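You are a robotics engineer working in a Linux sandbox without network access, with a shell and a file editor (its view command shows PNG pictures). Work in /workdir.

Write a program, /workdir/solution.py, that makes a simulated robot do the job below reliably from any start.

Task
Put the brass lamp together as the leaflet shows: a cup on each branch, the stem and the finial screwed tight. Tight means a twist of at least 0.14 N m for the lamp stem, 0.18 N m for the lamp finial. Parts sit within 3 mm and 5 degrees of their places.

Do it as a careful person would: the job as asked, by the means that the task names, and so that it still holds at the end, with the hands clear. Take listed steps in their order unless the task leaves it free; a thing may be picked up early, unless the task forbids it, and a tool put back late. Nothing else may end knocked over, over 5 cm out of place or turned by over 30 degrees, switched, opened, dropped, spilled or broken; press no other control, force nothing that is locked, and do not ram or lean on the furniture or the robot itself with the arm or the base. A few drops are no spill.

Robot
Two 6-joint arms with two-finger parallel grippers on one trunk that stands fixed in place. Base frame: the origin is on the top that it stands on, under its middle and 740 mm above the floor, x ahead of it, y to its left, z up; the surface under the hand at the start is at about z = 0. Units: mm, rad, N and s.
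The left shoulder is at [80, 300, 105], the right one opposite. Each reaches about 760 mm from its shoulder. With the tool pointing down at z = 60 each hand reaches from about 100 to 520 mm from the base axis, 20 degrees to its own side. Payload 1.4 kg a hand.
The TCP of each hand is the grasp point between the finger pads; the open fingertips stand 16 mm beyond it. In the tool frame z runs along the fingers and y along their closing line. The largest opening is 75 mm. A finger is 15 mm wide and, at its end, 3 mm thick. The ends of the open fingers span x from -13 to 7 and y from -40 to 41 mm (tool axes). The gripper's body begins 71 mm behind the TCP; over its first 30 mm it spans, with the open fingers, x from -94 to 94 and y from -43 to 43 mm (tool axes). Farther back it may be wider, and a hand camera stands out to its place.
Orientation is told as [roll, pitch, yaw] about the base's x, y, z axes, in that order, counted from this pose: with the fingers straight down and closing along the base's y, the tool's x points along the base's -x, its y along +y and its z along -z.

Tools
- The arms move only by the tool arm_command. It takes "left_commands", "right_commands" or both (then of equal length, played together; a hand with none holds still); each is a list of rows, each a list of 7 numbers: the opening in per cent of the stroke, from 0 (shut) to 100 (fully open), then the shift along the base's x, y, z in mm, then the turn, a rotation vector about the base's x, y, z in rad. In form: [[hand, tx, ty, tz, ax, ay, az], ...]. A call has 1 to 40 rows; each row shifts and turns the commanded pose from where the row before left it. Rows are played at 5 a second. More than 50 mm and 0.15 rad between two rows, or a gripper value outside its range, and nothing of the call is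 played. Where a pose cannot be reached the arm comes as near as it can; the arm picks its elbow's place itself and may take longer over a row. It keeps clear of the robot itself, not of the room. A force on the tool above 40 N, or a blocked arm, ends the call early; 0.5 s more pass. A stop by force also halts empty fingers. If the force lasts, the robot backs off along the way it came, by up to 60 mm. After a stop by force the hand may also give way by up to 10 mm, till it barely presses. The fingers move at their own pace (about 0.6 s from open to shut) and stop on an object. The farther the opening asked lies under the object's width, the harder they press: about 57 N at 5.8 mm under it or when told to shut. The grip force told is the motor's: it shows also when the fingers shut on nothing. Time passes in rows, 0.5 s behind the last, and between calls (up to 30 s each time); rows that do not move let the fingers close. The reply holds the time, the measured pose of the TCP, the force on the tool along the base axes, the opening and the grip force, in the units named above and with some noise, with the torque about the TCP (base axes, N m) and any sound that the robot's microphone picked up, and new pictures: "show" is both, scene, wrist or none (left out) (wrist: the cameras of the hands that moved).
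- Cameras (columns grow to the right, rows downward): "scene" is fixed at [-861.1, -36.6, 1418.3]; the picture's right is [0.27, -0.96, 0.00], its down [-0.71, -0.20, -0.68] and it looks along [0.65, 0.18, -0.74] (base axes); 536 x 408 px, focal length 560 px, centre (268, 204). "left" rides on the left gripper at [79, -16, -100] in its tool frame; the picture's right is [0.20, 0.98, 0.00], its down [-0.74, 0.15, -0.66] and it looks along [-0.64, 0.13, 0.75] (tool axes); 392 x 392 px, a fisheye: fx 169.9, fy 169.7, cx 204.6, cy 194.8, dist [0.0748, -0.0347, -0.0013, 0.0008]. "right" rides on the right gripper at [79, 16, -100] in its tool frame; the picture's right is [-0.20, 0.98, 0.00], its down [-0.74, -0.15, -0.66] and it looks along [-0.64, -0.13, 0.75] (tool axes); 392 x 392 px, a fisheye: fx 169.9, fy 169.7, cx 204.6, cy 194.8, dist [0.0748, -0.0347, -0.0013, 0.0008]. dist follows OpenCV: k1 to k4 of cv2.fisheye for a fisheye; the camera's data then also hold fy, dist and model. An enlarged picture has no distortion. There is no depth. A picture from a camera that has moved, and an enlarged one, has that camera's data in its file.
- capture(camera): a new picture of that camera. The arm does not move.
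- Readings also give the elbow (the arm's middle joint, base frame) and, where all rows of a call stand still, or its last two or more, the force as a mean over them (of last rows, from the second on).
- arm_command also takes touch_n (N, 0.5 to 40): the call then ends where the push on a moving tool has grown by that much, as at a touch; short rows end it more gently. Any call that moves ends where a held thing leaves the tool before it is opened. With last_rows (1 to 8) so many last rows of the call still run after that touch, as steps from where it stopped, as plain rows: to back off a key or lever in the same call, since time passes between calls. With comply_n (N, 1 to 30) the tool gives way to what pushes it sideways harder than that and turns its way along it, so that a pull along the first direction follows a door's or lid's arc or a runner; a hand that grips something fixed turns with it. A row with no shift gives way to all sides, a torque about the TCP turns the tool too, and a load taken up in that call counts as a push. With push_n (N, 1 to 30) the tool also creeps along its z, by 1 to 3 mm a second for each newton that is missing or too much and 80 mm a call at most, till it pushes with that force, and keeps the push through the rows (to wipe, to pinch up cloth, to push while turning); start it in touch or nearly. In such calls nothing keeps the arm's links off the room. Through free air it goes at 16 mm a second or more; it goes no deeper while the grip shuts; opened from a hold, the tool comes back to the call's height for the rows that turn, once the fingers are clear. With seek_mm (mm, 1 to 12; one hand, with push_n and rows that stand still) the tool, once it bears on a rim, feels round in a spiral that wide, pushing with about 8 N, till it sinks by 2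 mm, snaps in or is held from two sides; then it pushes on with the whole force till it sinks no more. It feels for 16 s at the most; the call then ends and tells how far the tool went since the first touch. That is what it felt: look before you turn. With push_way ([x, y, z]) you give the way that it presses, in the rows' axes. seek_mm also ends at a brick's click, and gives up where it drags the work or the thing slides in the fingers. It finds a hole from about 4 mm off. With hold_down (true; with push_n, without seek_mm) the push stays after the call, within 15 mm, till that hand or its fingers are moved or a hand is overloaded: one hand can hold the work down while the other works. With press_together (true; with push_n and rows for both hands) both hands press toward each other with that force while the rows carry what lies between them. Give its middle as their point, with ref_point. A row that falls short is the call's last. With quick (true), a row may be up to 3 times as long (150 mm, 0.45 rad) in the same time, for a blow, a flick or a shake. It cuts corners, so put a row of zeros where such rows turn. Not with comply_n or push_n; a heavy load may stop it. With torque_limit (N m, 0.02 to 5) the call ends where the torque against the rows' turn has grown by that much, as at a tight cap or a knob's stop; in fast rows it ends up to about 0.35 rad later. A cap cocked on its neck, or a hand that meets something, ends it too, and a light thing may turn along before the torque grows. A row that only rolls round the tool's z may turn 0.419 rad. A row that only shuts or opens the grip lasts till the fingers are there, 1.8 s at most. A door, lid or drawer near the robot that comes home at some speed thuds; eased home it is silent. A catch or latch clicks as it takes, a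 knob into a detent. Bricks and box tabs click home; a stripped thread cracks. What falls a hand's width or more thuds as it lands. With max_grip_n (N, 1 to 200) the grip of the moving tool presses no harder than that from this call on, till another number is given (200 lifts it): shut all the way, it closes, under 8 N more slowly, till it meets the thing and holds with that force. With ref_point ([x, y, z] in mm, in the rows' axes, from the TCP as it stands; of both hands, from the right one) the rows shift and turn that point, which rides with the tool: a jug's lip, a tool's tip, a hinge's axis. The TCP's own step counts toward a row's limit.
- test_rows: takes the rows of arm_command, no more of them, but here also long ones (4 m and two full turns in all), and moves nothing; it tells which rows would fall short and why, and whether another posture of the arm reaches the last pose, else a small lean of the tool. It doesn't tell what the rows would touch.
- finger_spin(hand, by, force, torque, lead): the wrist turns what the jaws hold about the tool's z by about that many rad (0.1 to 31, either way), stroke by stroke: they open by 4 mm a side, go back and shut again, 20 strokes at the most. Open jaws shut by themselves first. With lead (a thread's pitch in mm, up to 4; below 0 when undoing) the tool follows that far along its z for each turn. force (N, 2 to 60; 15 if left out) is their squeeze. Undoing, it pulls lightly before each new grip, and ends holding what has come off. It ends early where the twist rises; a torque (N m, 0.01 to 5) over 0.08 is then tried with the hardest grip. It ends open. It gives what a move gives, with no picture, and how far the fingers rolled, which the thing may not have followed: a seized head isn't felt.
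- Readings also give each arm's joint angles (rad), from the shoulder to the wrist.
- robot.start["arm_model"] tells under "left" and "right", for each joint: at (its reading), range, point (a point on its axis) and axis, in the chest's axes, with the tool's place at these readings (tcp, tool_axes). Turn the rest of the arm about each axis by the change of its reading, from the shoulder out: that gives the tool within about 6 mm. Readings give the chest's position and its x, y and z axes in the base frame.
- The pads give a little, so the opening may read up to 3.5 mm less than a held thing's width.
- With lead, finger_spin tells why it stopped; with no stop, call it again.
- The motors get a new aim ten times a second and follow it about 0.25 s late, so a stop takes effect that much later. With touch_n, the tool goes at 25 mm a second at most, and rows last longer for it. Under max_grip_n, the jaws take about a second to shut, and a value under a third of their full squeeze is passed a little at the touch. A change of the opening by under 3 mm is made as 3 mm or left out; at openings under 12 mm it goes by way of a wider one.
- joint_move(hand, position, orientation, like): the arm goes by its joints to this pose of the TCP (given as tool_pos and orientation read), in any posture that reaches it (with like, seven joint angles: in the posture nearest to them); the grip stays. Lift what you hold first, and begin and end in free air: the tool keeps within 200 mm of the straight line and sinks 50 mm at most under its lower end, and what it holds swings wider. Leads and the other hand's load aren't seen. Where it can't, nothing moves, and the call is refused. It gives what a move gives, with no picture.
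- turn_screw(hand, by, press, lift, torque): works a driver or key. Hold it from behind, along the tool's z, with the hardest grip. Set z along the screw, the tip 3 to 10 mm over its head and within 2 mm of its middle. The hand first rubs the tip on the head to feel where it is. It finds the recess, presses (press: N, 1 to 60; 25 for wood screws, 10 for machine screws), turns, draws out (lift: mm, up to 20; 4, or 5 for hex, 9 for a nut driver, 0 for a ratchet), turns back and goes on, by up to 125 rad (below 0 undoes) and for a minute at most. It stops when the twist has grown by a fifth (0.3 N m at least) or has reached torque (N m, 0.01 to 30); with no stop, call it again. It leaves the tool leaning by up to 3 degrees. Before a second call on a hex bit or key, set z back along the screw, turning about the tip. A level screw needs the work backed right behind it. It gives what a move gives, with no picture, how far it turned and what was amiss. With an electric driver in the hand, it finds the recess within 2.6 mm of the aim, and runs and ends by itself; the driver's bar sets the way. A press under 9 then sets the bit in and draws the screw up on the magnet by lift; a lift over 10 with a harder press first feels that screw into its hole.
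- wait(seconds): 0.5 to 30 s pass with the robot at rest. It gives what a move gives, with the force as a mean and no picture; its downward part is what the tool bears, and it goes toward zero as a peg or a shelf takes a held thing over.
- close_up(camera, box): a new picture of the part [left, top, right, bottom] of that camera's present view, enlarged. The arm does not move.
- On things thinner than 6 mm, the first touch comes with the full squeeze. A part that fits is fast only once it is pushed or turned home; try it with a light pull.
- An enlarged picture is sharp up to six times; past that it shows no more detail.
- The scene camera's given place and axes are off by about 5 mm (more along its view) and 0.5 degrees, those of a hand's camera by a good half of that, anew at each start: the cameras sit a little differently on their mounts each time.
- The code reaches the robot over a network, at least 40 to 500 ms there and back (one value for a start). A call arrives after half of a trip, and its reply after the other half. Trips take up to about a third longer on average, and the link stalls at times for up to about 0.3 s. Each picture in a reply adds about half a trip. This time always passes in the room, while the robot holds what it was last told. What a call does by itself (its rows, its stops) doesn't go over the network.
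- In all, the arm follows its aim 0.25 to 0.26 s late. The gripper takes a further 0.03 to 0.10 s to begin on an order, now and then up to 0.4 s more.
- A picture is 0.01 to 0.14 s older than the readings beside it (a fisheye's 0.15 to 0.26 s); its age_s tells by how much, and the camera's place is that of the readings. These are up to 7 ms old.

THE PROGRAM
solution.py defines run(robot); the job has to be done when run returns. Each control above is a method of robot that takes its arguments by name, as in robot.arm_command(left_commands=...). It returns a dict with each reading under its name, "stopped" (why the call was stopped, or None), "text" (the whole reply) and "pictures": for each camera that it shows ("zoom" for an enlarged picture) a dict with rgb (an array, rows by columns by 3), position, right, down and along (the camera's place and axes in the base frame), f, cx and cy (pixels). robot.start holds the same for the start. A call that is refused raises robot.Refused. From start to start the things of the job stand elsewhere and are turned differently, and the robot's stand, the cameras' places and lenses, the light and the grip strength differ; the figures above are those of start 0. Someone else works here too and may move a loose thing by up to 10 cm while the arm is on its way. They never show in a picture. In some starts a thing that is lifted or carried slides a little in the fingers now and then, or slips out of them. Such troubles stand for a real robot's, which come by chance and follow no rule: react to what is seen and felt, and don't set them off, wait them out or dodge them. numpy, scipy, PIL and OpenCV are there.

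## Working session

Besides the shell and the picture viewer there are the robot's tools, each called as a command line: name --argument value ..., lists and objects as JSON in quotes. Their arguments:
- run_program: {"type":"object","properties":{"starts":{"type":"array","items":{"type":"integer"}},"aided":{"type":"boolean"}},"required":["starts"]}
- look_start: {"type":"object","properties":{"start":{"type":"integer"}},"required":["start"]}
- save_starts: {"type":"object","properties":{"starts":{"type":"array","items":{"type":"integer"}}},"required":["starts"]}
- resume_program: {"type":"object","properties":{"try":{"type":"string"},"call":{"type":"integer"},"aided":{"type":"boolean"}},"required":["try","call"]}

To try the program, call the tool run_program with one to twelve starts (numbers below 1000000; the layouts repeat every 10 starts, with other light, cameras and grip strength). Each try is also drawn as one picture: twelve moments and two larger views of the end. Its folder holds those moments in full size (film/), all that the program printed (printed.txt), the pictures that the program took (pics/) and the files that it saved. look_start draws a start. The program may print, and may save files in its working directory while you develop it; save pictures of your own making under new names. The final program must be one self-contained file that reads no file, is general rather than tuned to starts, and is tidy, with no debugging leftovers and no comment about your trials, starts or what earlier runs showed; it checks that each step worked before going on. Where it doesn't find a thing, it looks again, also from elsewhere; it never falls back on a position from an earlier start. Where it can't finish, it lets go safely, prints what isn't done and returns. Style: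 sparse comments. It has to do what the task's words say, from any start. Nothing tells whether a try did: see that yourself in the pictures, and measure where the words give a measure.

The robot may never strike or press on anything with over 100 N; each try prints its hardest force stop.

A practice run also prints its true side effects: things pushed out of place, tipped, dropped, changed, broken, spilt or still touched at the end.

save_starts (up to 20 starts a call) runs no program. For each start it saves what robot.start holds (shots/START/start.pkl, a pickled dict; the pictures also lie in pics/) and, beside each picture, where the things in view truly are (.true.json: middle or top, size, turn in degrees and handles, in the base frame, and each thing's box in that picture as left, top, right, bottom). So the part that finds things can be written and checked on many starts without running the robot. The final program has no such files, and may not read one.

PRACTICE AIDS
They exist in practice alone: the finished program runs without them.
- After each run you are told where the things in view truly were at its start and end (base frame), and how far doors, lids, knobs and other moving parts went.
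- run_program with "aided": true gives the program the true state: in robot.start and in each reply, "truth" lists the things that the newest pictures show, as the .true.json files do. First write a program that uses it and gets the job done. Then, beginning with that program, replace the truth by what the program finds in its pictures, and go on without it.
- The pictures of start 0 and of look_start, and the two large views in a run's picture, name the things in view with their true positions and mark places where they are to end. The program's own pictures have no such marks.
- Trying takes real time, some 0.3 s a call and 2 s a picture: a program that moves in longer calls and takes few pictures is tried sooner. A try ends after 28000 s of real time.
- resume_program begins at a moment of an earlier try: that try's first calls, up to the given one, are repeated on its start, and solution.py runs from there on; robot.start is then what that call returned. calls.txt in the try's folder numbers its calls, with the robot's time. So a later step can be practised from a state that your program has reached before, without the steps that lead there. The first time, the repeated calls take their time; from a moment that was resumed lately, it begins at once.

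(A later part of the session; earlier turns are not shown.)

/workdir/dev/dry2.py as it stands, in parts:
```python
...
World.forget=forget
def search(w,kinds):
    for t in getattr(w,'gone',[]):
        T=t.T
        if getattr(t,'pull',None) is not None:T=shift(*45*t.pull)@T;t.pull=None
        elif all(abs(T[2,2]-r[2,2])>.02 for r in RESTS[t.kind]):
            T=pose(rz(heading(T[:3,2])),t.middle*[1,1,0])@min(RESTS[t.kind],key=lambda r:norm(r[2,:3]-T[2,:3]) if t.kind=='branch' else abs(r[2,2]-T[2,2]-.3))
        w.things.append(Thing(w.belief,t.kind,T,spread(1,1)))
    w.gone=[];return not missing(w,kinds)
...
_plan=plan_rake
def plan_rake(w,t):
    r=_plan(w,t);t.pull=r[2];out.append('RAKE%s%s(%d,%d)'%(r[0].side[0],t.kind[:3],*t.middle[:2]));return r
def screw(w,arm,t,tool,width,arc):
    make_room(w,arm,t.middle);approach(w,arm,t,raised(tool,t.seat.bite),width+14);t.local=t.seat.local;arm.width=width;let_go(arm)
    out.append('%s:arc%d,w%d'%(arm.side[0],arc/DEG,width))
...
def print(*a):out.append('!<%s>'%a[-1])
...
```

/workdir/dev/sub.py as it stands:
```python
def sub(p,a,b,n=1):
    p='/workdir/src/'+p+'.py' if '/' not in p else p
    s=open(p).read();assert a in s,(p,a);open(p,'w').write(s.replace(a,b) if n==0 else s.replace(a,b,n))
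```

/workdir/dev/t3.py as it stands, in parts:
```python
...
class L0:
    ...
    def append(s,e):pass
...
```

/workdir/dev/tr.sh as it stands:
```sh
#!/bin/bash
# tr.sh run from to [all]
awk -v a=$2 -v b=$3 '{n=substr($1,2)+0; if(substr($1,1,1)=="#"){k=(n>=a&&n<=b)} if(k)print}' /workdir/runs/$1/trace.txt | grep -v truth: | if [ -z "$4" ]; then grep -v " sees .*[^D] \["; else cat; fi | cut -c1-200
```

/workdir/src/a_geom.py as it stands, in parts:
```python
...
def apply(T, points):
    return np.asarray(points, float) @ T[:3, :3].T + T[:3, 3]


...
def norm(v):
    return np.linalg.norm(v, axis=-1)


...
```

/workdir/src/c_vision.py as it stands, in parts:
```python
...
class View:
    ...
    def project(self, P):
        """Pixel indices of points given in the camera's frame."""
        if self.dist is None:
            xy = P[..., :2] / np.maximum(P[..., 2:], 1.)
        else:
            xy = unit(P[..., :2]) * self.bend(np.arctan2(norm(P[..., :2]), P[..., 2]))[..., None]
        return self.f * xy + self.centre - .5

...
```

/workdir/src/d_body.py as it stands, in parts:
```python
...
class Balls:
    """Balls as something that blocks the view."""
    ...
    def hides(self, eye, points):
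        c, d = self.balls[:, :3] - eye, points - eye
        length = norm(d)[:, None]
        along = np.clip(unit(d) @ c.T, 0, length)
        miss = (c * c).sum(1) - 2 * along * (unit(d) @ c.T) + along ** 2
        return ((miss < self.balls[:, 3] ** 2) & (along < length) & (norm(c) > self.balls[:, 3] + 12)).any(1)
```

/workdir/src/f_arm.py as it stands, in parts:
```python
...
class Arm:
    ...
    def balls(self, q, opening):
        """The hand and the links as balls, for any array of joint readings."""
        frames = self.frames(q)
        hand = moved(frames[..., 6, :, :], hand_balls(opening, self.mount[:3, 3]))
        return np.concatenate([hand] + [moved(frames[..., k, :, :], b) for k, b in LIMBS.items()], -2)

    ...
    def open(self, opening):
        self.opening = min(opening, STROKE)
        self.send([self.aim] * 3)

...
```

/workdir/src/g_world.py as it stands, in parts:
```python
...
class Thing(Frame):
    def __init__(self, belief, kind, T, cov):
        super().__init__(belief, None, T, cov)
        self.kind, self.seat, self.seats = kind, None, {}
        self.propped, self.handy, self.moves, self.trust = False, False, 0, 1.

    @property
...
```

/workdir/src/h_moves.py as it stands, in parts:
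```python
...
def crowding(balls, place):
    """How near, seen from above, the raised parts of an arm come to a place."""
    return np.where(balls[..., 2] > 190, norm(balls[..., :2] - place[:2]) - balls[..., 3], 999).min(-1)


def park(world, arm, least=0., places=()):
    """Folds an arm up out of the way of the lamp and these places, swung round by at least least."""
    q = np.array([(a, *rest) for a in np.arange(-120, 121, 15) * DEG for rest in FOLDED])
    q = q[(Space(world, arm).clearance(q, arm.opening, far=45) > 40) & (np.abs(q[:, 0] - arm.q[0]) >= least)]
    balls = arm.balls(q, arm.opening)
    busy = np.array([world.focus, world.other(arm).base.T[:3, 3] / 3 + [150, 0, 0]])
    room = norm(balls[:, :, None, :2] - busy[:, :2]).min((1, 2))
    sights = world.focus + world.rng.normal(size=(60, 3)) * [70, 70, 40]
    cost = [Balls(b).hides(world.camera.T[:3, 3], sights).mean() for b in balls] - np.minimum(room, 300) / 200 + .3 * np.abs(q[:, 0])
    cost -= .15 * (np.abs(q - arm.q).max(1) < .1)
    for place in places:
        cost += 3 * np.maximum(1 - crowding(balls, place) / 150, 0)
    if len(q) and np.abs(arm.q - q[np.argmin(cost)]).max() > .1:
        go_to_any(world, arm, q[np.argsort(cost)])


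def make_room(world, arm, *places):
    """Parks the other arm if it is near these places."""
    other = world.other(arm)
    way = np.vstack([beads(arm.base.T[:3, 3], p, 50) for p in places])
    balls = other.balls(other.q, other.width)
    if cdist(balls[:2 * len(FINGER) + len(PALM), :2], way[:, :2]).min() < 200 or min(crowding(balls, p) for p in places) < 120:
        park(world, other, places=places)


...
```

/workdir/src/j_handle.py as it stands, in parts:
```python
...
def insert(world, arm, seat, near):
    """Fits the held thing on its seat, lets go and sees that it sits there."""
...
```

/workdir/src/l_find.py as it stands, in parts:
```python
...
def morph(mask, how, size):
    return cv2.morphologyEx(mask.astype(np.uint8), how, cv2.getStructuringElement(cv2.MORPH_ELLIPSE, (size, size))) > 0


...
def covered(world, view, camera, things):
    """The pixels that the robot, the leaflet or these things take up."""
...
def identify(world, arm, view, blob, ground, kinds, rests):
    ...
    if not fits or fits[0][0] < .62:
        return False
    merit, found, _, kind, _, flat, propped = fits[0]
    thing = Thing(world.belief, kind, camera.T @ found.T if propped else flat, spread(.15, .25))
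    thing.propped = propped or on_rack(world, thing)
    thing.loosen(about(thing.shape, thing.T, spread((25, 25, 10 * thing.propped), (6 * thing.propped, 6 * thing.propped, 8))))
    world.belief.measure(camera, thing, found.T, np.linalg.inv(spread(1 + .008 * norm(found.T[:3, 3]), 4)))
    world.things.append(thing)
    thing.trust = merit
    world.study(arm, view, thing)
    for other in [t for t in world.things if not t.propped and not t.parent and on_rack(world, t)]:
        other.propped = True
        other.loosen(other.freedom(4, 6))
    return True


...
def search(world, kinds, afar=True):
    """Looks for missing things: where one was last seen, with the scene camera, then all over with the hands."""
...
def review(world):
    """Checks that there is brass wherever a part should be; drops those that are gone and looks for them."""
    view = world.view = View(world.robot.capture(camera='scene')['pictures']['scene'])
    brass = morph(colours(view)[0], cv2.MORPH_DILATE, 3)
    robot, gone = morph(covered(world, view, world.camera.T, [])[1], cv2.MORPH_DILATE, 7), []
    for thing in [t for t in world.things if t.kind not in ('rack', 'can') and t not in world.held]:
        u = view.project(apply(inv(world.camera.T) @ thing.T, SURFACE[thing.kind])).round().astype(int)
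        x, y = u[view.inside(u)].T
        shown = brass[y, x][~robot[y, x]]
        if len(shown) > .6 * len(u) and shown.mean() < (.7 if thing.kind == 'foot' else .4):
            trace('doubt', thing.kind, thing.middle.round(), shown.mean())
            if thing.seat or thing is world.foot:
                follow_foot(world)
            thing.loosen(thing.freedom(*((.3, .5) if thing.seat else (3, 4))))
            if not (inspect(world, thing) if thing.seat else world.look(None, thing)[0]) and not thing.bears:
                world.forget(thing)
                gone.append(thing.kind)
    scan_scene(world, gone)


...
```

```bash
cd /workdir && python - <<'E'
import glob,json,numpy as np,re
D={}
for f in glob.glob('runs/*_start*/pics/000_scene.json')+glob.glob('shots/*/pics/*scene.json'):
    m=re.search(r'start(\d+)|shots/(\d+)',f);n=int(m.group(1) or m.group(2));j=json.load(open(f))
    D[n]=j
k=[x for x in D[0].keys()] if 0 in D else list(j.keys());print(k)
for l in range(10):
    out=[]
    for n in sorted(D):
        if n%10==l:
            p=np.array(D[n]['position']);a=np.degrees(np.arctan2(p[1]-150,p[0]-350));r=np.linalg.norm(p-[350,150,0])
            out.append('%d:%d/%d/%.1f'%(n,a,np.degrees(np.arcsin(p[2]/r)),r/1000))
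    print(l,' '.join(out))
E
```

```text
['position', 'right', 'down', 'along', 'f', 'cx', 'cy', 'age_s']
0 0:-171/49/1.9 10:-166/57/1.5 20:-171/57/1.9 40:-165/50/1.9 50:-177/36/2.3 60:-168/38/1.1 70:178/36/1.1 80:175/53/1.1 90:-167/43/1.1 110:-175/38/1.9 120:-174/37/1.4 130:179/37/1.1 140:179/38/1.1 150:179/49/1.1 160:-173/37/1.8 170:-168/49/1.9
1 1:89/43/1.9 11:-175/38/1.1 21:-165/54/1.5 41:-179/37/1.1 61:69/35/1.9 71:-174/54/1.5 81:-177/48/1.5 91:-175/58/1.5 101:-160/40/1.1 111:-170/36/1.4 121:173/56/1.2 131:90/40/2.4 141:-171/49/1.9 151:178/48/1.1 161:178/51/1.5 171:66/36/1.5
2 2:67/52/1.6 12:81/32/2.0 22:75/34/1.6 42:68/51/1.6 62:86/42/1.6 72:-175/50/1.6 82:-176/47/1.5 92:177/50/2.0 102:67/53/1.6 112:81/40/1.2 122:70/37/1.2 132:85/39/1.6 142:-159/36/1.9 152:89/44/1.6 162:76/35/1.2 172:-165/54/1.5
3 3:85/55/1.9 13:176/50/1.9 23:60/40/1.1 43:-178/49/1.5 53:71/36/1.1 63:-176/49/1.9 73:83/49/1.5 83:85/55/1.9 93:-174/48/1.1 103:-165/41/1.4 123:68/35/1.1 133:-178/53/1.9 143:-163/36/1.8 153:61/35/1.1 163:173/59/1.5 173:66/33/1.5
4 4:-152/43/1.1 14:85/37/1.6 24:84/51/1.6 44:67/41/1.3 54:-176/43/1.5 64:-174/49/1.5 74:-177/59/1.5 84:84/32/1.6 94:81/42/1.3 104:77/50/2.0 114:71/46/2.0 124:64/37/1.6 134:-179/53/1.9 144:65/46/1.3 154:77/39/1.6 164:-178/55/1.9 174:179/60/1.2
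5 5:79/48/1.1 15:78/46/1.1 25:72/43/1.9 45:69/42/1.1 65:66/44/1.1 75:79/46/1.5 85:71/37/1.1 95:66/47/1.1 105:75/37/1.5 115:84/42/1.5 125:75/38/1.5 135:83/37/1.5 145:78/52/1.2 155:172/56/1.8 165:72/42/1.1 175:85/32/2.4
6 6:-125/46/2.0 16:-121/46/1.2 26:-121/40/1.5 36:-139/40/2.0 46:-127/43/1.2 66:-139/38/1.2 76:-138/35/1.2 86:-120/50/2.0 96:-132/39/1.6 106:-122/36/2.4 116:-127/48/1.6 126:-137/52/1.6 146:-129/39/2.5 166:-129/45/1.6 176:-122/37/1.5
7 7:-173/45/1.2 17:-171/40/1.2 27:-170/36/1.2 57:-167/37/1.1 67:-173/55/1.9 77:-171/43/1.5 87:-178/35/1.2 97:179/42/1.5 107:173/49/2.0 117:69/46/1.5 127:70/35/1.5 137:177/40/1.5 147:-176/42/1.2 157:177/40/1.5 167:67/40/1.5 177:178/42/1.2
8 8:81/33/1.3 18:88/40/1.6 28:-161/42/1.9 48:176/38/1.1 58:92/40/1.6 68:-163/40/1.9 78:88/43/1.3 88:-176/53/1.9 108:-178/51/1.9 118:82/37/1.6 128:-175/53/1.2 148:84/31/2.0 158:83/42/1.6 168:82/40/1.6 178:84/41/1.3
9 9:106/76/1.2 19:-176/57/1.9 29:89/39/1.8 59:-177/50/1.1 69:-172/32/2.3 79:-169/27/2.3 89:80/50/1.9 109:-174/58/1.5 119:163/69/1.5 129:-158/40/1.1 149:82/52/1.5 159:-154/38/1.1 169:78/45/1.9 179:87/49/1.5
```

```bash
cd /workdir && cat > /tmp/h.py <<'E'
import sys;sys.path.insert(0,'/workdir/dev')
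import harness as H
from harness import *
w=pickle.load(open('/workdir/runs/048_start176/ck139.pkl','rb'))
v=w.view;robot=morph(covered(w,v,w.camera.T,[])[1],cv2.MORPH_DILATE,7)
s=3;im=cv2.resize(v.rgb,None,fx=s,fy=s,interpolation=cv2.INTER_CUBIC)
m=cv2.resize(robot.astype(np.uint8),None,fx=s,fy=s,interpolation=cv2.INTER_NEAREST)
cv2.drawContours(im,cv2.findContours(m,cv2.RETR_LIST,cv2.CHAIN_APPROX_NONE)[0],-1,(0,255,255),1)
u=v.project(apply(inv(w.camera.T),np.array([[141,204,21.]])))[0]*s
cv2.circle(im,tuple(u.astype(int)),12,(255,0,255),2)
cv2.imwrite('/workdir/view/a.png',im[150:1150,300:1400,::-1])
E
cd /tmp && python /tmp/h.py; sed -n 62,114p /workdir/src/d_body.py
```

```text
def beads(a, b, radius, gap=None):
    """A row of balls (x, y, z, radius) from a to b."""
    n = int(np.ceil(norm(np.subtract(b, a)) / (gap or radius))) + 1
    return np.c_[np.linspace(a, b, n), np.full(n, radius)]


def finger_balls():
    rows = []
    for z in (14.5, 12, 9, 5.5, 1.5, -3, -8, -14, -21, -29, -38, -50):
        r = np.interp(z, (-52, -10, 16), (10.5, 3.3, 1.5))
        back = np.interp(z, (-50, -40, -28, -10, 4), (-92, -53, -37, -20, -7.3))
        y = .04 * (16 - z) + r
        rows.append(beads((7.3 - r, y, z), (min(back + r, 7.3 - r), y, z), r, 1.5 * r + .5))
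    return np.vstack(rows)


FINGER = finger_balls()
PALM = np.vstack([beads((-84, y, -71), (-2, y, -71), 12, 14) for y in (-30, -15, 0, 15, 30)]
                 + [beads((-44, 0, -100), (-44, 0, -165), 32, 22), beads((-80, -10, -92), (-80, 10, -92), 16)])
LIMBS = {0: beads((0, 0, -90), (12, 0, 0), 45, 30),
         1: np.vstack([beads((0, 0, 50), (0, 0, 220), 35, 28), beads((0, -14, 264), (0, 14, 264), 44)]),
         2: np.vstack([beads((20, 0, 55), (190, 0, 60), 34, 28), beads((245, -10, 60), (245, 10, 60), 38)]),
         3: np.vstack([beads((50, 0, -74), (66, 0, -74), 37), beads((20, 0, -25), (50, 0, -45), 30)])}
PLINTH = beads((0, -77, -68), (0, 77, -68), 40, 20)
MAST = np.vstack([beads((0, 0, 10), (-5, 0, 50), 56), beads((-5, 0, 85), (-155, 0, 560), 30, 24), beads((-155, 0, 560), (-155, 0, 720), 40)])


def hand_balls(opening, eye):
    """The fingers, the palm and the camera on its stalk, in the tool's frame."""
    finger = FINGER + [0, opening / 2, 0, 0]
    stalk = np.array([-10, 0, -114, 8]) + np.arange(9)[:, None] / 8 * np.r_[eye + [16, 0, 107], 0]
    stalk[-1, 3] = 17
    return np.vstack([finger, finger * [1, -1, 1, 1], PALM, stalk])


def moved(T, balls):
    """Balls carried by any array of poses."""
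    centres = balls[:, :3] @ np.swapaxes(T[..., :3, :3], -1, -2) + T[..., None, :3, 3]
    return np.concatenate([centres, np.broadcast_to(balls[:, 3:], centres.shape[:-1] + (1,))], -1)


class Balls:
    """Balls as something that blocks the view."""

    def __init__(self, balls):
        self.balls = balls

    def hides(self, eye, points):
        c, d = self.balls[:, :3] - eye, points - eye
        length = norm(d)[:, None]
        along = np.clip(unit(d) @ c.T, 0, length)
        miss = (c * c).sum(1) - 2 * along * (unit(d) @ c.T) + along ** 2
        return ((miss < self.balls[:, 3] ** 2) & (along < length) & (norm(c) > self.balls[:, 3] + 12)).any(1)
```

View /workdir/view/a.png

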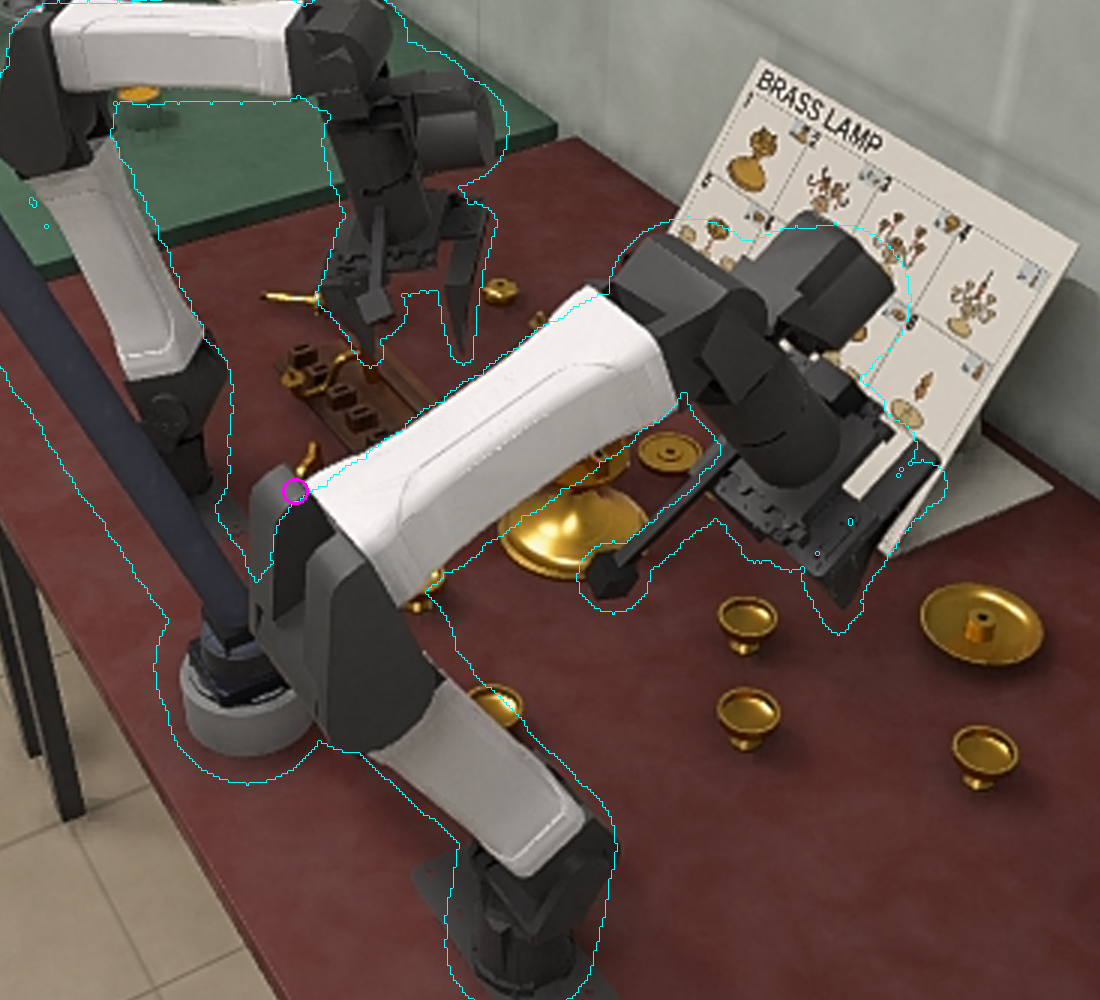

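```bash
cd /workdir/dev && python - <<'E'
from sub import sub
sub('g_world','''        self.propped, self.handy, self.moves, self.trust = False, False, 0, 1.
''','''        self.propped, self.handy, self.in_view, self.moves, self.trust = False, False, True, 0, 1.
''')
sub('l_find','''    thing.trust = merit
''','''    thing.trust, thing.in_view = merit, not arm
''')
sub('l_find','''cv2.MORPH_DILATE, 7), []''','''cv2.MORPH_DILATE, 13), []''')
sub('l_find','''        if len(shown) > .6 * len(u) and shown.mean() < (.7 if thing.kind == 'foot' else .4):
            trace''','''        if len(shown) <= .6 * len(u):
            continue
        # only a thing that this camera has shown before can be missed by it
        if shown.mean() > (.7 if thing.kind == 'foot' else .4):
            thing.in_view = True
        elif thing.in_view or thing.seat:
            trace''')
sub('h_moves','''def park(world, arm, least=0., places=()):''','''def hiding(world, balls):
    """How much of the space round the lamp these balls hide from the scene camera."""
    sights = world.focus + np.random.default_rng(0).normal(size=(60, 3)) * [70, 70, 40]
    return Balls(balls).hides(world.camera.T[:3, 3], sights).mean()


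def park(world, arm, least=0., places=()):''')
sub('h_moves','''    sights = world.focus + world.rng.normal(size=(60, 3)) * [70, 70, 40]
    cost = [Balls(b).hides(world.camera.T[:3, 3], sights).mean() for b in balls] - np''','''    cost = [hiding(world, b) for b in balls] - np''')
sub('h_moves','''    """Parks the other arm if it is near these places."""''','''    """Parks the other arm if it is near these places or hides the lamp."""''')
sub('h_moves','''    if cdist(balls[:2 * len(FINGER) + len(PALM), :2], way[:, :2]).min() < 200 or min(crowding(balls, p) for p in places) < 120:
''','''    near = cdist(balls[:2 * len(FINGER) + len(PALM), :2], way[:, :2]).min() < 200 or min(crowding(balls, p) for p in places) < 120
    if near or hiding(world, balls) > .3:
''')
sub('/workdir/dev/dry2.py','def search(w,kinds):','def search(w,kinds,afar=True):')
sub('/workdir/dev/dry2.py','''    r=_plan(w,t);t.pull''','''    r=_plan(w,t)
    if not r:return r
    t.pull''')
E
sed -n '/^def review/,/^def audit/p' ../src/l_find.py; cd ..; for n in 170 171 172 173 174 175 177 178 179; do echo "== $n: $(grep -c doubt runs/048_start$n/trace.txt) doubts; $(grep 'doubt\|Trouble' runs/048_start$n/trace.txt | cut -c1-70 | tr '\n' '|')"; done
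```

```text
def review(world):
    """Checks that there is brass wherever a part should be; drops those that are gone and looks for them."""
    view = world.view = View(world.robot.capture(camera='scene')['pictures']['scene'])
    brass = morph(colours(view)[0], cv2.MORPH_DILATE, 3)
    robot, gone = morph(covered(world, view, world.camera.T, [])[1], cv2.MORPH_DILATE, 13), []
    for thing in [t for t in world.things if t.kind not in ('rack', 'can') and t not in world.held]:
        u = view.project(apply(inv(world.camera.T) @ thing.T, SURFACE[thing.kind])).round().astype(int)
        x, y = u[view.inside(u)].T
        shown = brass[y, x][~robot[y, x]]
        if len(shown) <= .6 * len(u):
            continue
        # only a thing that this camera has shown before can be missed by it
        if shown.mean() > (.7 if thing.kind == 'foot' else .4):
            thing.in_view = True
        elif thing.in_view or thing.seat:
            trace('doubt', thing.kind, thing.middle.round(), shown.mean())
            if thing.seat or thing is world.foot:
                follow_foot(world)
            thing.loosen(thing.freedom(*((.3, .5) if thing.seat else (3, 4))))
            if not (inspect(world, thing) if thing.seat else world.look(None, thing)[0]) and not thing.bears:
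                world.forget(thing)
                gone.append(thing.kind)
    scan_scene(world, gone)


def audit(world):
== 170: 5 doubts; #199 doubt branch [473. 519.  21.] 0.2595936794582393|#260 doubt branch [473. 519.  21.] 0.31718061674008813|#416 Trouble: stopped in row 5 (left hand): the held thing left the to|#523 doubt branch [380. 162. 112.] 0.271474019088017|#638 doubt branch [380. 162. 112.] 0.32166301969365424|#651 Trouble: the stem is not where it was|#653 doubt cup [413. 176. 138.] 0.26356192425793246|
== 171: 0 doubts; #548 Trouble: stopped in row 5 (left hand): the held thing left the to|#918 Trouble: stopped in row 12 (left hand): the held thing left the t|
== 172: 1 doubts; #333 doubt spacer [404. 497.  11.] 0.0|
== 173: 0 doubts; 
== 174: 0 doubts; 
== 175: 5 doubts; #28 doubt branch [504. 239.  21.] 0.38098693759071117|#90 doubt branch [497. 240.  21.] 0.1838955386289445|#100 doubt branch [496. 240.  21.] 0.37735849056603776|#110 doubt branch [496. 240.  21.] 0.3875181422351234|#192 Trouble: the branch has moved|#344 doubt branch [331. 140. 112.] 0.3508021390374332|
== 177: 1 doubts; #29 doubt branch [700. 250.  21.] 0.39217877094972065|#439 Trouble: stopped in row 6 (left hand): the held thing left the to|
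== 178: 0 doubts; #483 Trouble: stopped in row 5 (left hand): the held thing left the to|
== 179: 0 doubts; #355 Trouble: the cup is not where it was|#405 Trouble: left hand out of reach, approached as far as the arm can|
```

```bash
cd /workdir && dev/tr.sh 048_start179 335 425 | cut -c1-170; sed -n 95,191p src/f_arm.py
```

```text
#336 lined up [ 0.48 21.91  0.  ]
#337 lowered 16 0 [ 0.82 14.57  0.  ] [ 0.83 -0.44  0.3 ] [-0.03  0.    0.  ]
#338 lowered 12 0 [0.97 9.95 0.01] [ 1.21 -0.58  0.9 ] [ 0.02  0.05 -0.01]
#339 lowered 7 0 [0.4  4.44 0.01] [ 1.41 -0.98  0.86] [0.02 0.05 0.02]
#340 lowered 0 0 [ 0.57 -0.53  0.  ] [ 0.55 -0.93  3.74] [0.18 0.01 0.03]
#343 placed branch True [0.4  0.42 0.03]
#345 --- checkpoint 345 t=365 cpu=42
#345 scores [[22.0, 24.0, 25.0, 25.0, 25.0], [24.0, 25.0, 26.0, 26.0, 27.0], [26.0, 26.0, 26.0, 26.0, 26.0], [28.0, 28.0, 28.0, 28.0, 28.0], [27.0, 27.0, 27.0, 27.0, 27.0
#345 carry left cup [215. -10.  16.] to [452. 152. 123.] True 27.8 45.5
#355 Trouble: the cup is not where it was
#357 --- checkpoint 357 t=382 cpu=45
#359  [159] identify 227.0 71.0 16.0 cup0 1.10(q0.77 s1.10) cup2 0.34(q0.28 s0.84) cup2 0.33(q0.27 s0.84)
#360 --- checkpoint 360 t=382 cpu=46
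#360 scores [[23.0, 24.0, 26.0, 26.0, 26.0], [24.0, 26.0, 27.0, 27.0, 27.0], [26.0, 26.0, 26.0, 26.0, 26.0], [27.0, 27.0, 27.0, 27.0, 27.0], [28.0, 28.0, 28.0, 28.0, 28.0
#360 carry left cup [227.  70.  16.] to [452. 152. 123.] True 27.8 45.5
#371 gripped 45.5 43.3
#373 in hand [ 0.34 -0.15  1.11  0.17 -0.08  0.  ] 43.3 [ 0.1  0.4 -3.1]
#389 lined up [ 0.75 15.37  0.  ]
#390 lowered 8.1 0 [0.13 6.74 0.  ] [ 1.74 -0.24  0.71] [-0.01  0.02  0.02]
#391 lowered 4.1 0 [0.74 2.93 0.  ] [ 1.37 -0.51  0.72] [ 0.    0.03 -0.02]
#392 lowered 0 0 [ 0.39 -0.57  0.  ] [ 1.52 -0.85  1.25] [0.03 0.06 0.01]
#395 placed cup True [0.11 0.22 0.  ]
#397 --- checkpoint 397 t=423 cpu=50
#397 scores [[22.0, 24.0, 23.0, 24.0], [26.0, 27.0, 27.0, 27.0], [26.0, 26.0, 26.0, 26.0], [27.0, 28.0, 27.0, 27.0]]
#397 carry left cup [-13. 131.  16.] to [324. 311. 122.] True 27.5 45.5
#405 Trouble: left hand out of reach, approached as far as the arm can
#407 --- checkpoint 407 t=441 cpu=53
#407 scores [[22.0, 25.0, 24.0, 25.0], [26.0, 27.0, 27.0, 27.0], [26.0, 26.0, 26.0, 26.0], [26.0, 25.0, 25.0, 25.0]]
#407 carry left cup [  21. -113.   16.] to [334. 107. 122.] True 26.8 45.5
#420 gripped 45.5 43.9
#422 in hand [ 0.05 -0.16  0.75  0.11  0.1   0.  ] 43.9 [ 0.5  0.6 -1.2]
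            P[part, part] += np.diag(WANDER ** 2 * (1 - keep ** 2))
        self.read, self.q = T, q

    def note(self, reply):
        reading = {key[len(self.side) + 1:]: value for key, value in reply.items() if key.startswith(self.side + '_')}
        self.set_read(pose(Rotation.from_euler('xyz', reading['orientation']).as_matrix() @ DOWN, reading['tool_pos']))
        self.width = reading['grip_width']
        self.force = np.array(reading.get('mean force', reading['contact_force']))
        self.torque = np.array(reading['wrist_torque'])

    def rows(self, poses, openings=None):
        """The argument that commands these read poses, a row each."""
        per_cent = np.clip(100 * np.broadcast_to(openings or self.opening, len(poses)) / STROKE, 0, 100)
        return {self.side + '_commands': [np.r_[hand, b[:3, 3] - a[:3, 3], rotvec(b[:3, :3] @ a[:3, :3].T)].tolist()
                                          for hand, a, b in zip(per_cent, [self.aim] + poses, poses)]}

    def send(self, poses, openings=None, **options):
        reply = self.robot.arm_command(**self.rows(poses, openings), **options)
        self.note(reply)
        stopped = reply['stopped'] or next((key for key in reply if 'out of reach' in key), None)
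        self.aim = self.read.copy() if stopped else poses[-1]
        return stopped

    def accepts(self, poses):
        """Tells whether the robot would go all the way through these read poses."""
        some = poses[::-1][::1 + len(poses) // 38][::-1]
        return not any('fall short' in key for key in self.robot.test_rows(**self.rows(some)))

    def play(self, poses, rest=0, trust=.5, **options):
        """Commands the read poses, a row each; tells why the call was stopped, if it was."""
        poses = poses + poses[-1:] * rest
        for first in range(0, len(poses), 40):
            if stopped := self.send(poses[first:first + 40], **options):
                return stopped
        lag = untwist(inv(self.aim) @ self.read)
        self.aim = self.aim @ twist(lag * trust * np.repeat([1, .5], 3))

    def paced(self, start, goal, mm):
        """The read poses of a straight joint move, a row each, easing in and out."""
        dense = densify(np.array([start, goal]), .01)
        T = chain(self.told_base, dense)[:, 6]
        turn = norm(Rotation.from_matrix(T[1:, :3, :3] @ T[:-1, :3, :3].transpose(0, 2, 1)).as_rotvec())
        cost = np.max([norm(np.diff(T[:, :3, 3], axis=0)) / mm, turn / .12, np.abs(np.diff(dense, axis=0)).max(1) / .15,
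                       self.lagging(dense)], 0)
        length = np.r_[0, np.cumsum(cost + 1e-9)]
        ramp = np.arange(1, int(length[-1]) + 3.)
        pace = np.minimum(1, .4 * np.minimum(ramp, ramp[::-1]))
        while pace.sum() < length[-1]:
            pace = np.insert(pace, len(pace) // 2, 1.)
        share = np.interp(np.cumsum(pace) / pace.sum() * length[-1], length, np.linspace(0, 1, len(dense)))
        return list(chain(self.told_base, start + share[:, None] * (goal - start))[:, 6])

    def course(self, path):
        """The read poses that lead through a list of joint readings."""
        start = solve(self.told_base, self.aim)
        path = [self.q if np.isnan(start).any() else start, *path]
        return [T for a, b in zip(path, path[1:]) for T in self.paced(a, b, 26 if self.held else 40)]

    def glide(self, *goals, mm=8., rad=.05, **options):
        """Moves the tool along straight lines through true poses."""
        q = self.joints(np.array(goals), 3)
        if leeway(q).min() < -.025:
            return 'out of reach'
        poses = [self.aim]
        for goal, rows in zip(chain(self.told_base, q)[:, 6], self.lagging(np.vstack([self.q, q]))):
            start = poses[-1]
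            d = untwist(inv(start) @ goal)
            n = int(np.ceil(max(norm(d[:3]) / mm, norm(d[3:]) / rad, rows, 1e-3)))
            poses += [start @ twist(d * k / n) for k in range(1, n + 1)]
        return self.play(poses[1:], **options)

    def open(self, opening):
        self.opening = min(opening, STROKE)
        self.send([self.aim] * 3)

    def shut(self, width):
        """Closes gently on something of this width, then grips; tells whether it is there."""
        self.opening = 0
        self.send([self.aim] * 5, [width + 4, max(width - 2.5, 0), 0, 0, 0])
        trace('gripped', width, self.width)
        return max(width - 6, 1.5) < self.width < width + 4

    def hold(self, thing):
        self.held, self.load, self.held_width = thing, MASS[thing.kind] if thing else 0., self.width

    def pad_gap(self, T):
        """How far the held thing would be from the pads, were it at the pose T."""
        pads = apply(inv(T) @ self.T, [(0, side * self.width / 2, 7) for side in (-1, 1)])
        return TREES[self.held.kind].query(pads)[0].max()

    def still_holds(self):
        return self.width > max(1.5, .4 * self.held_width)


def densify(path, step):
    counts = np.ceil(np.abs(np.diff(path, axis=0)).max(1) / step + 1e-9).astype(int)
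    return np.vstack([path[:1]] + [np.linspace(a, b, n + 1)[1:] for a, b, n in zip(path, path[1:], counts)])
```

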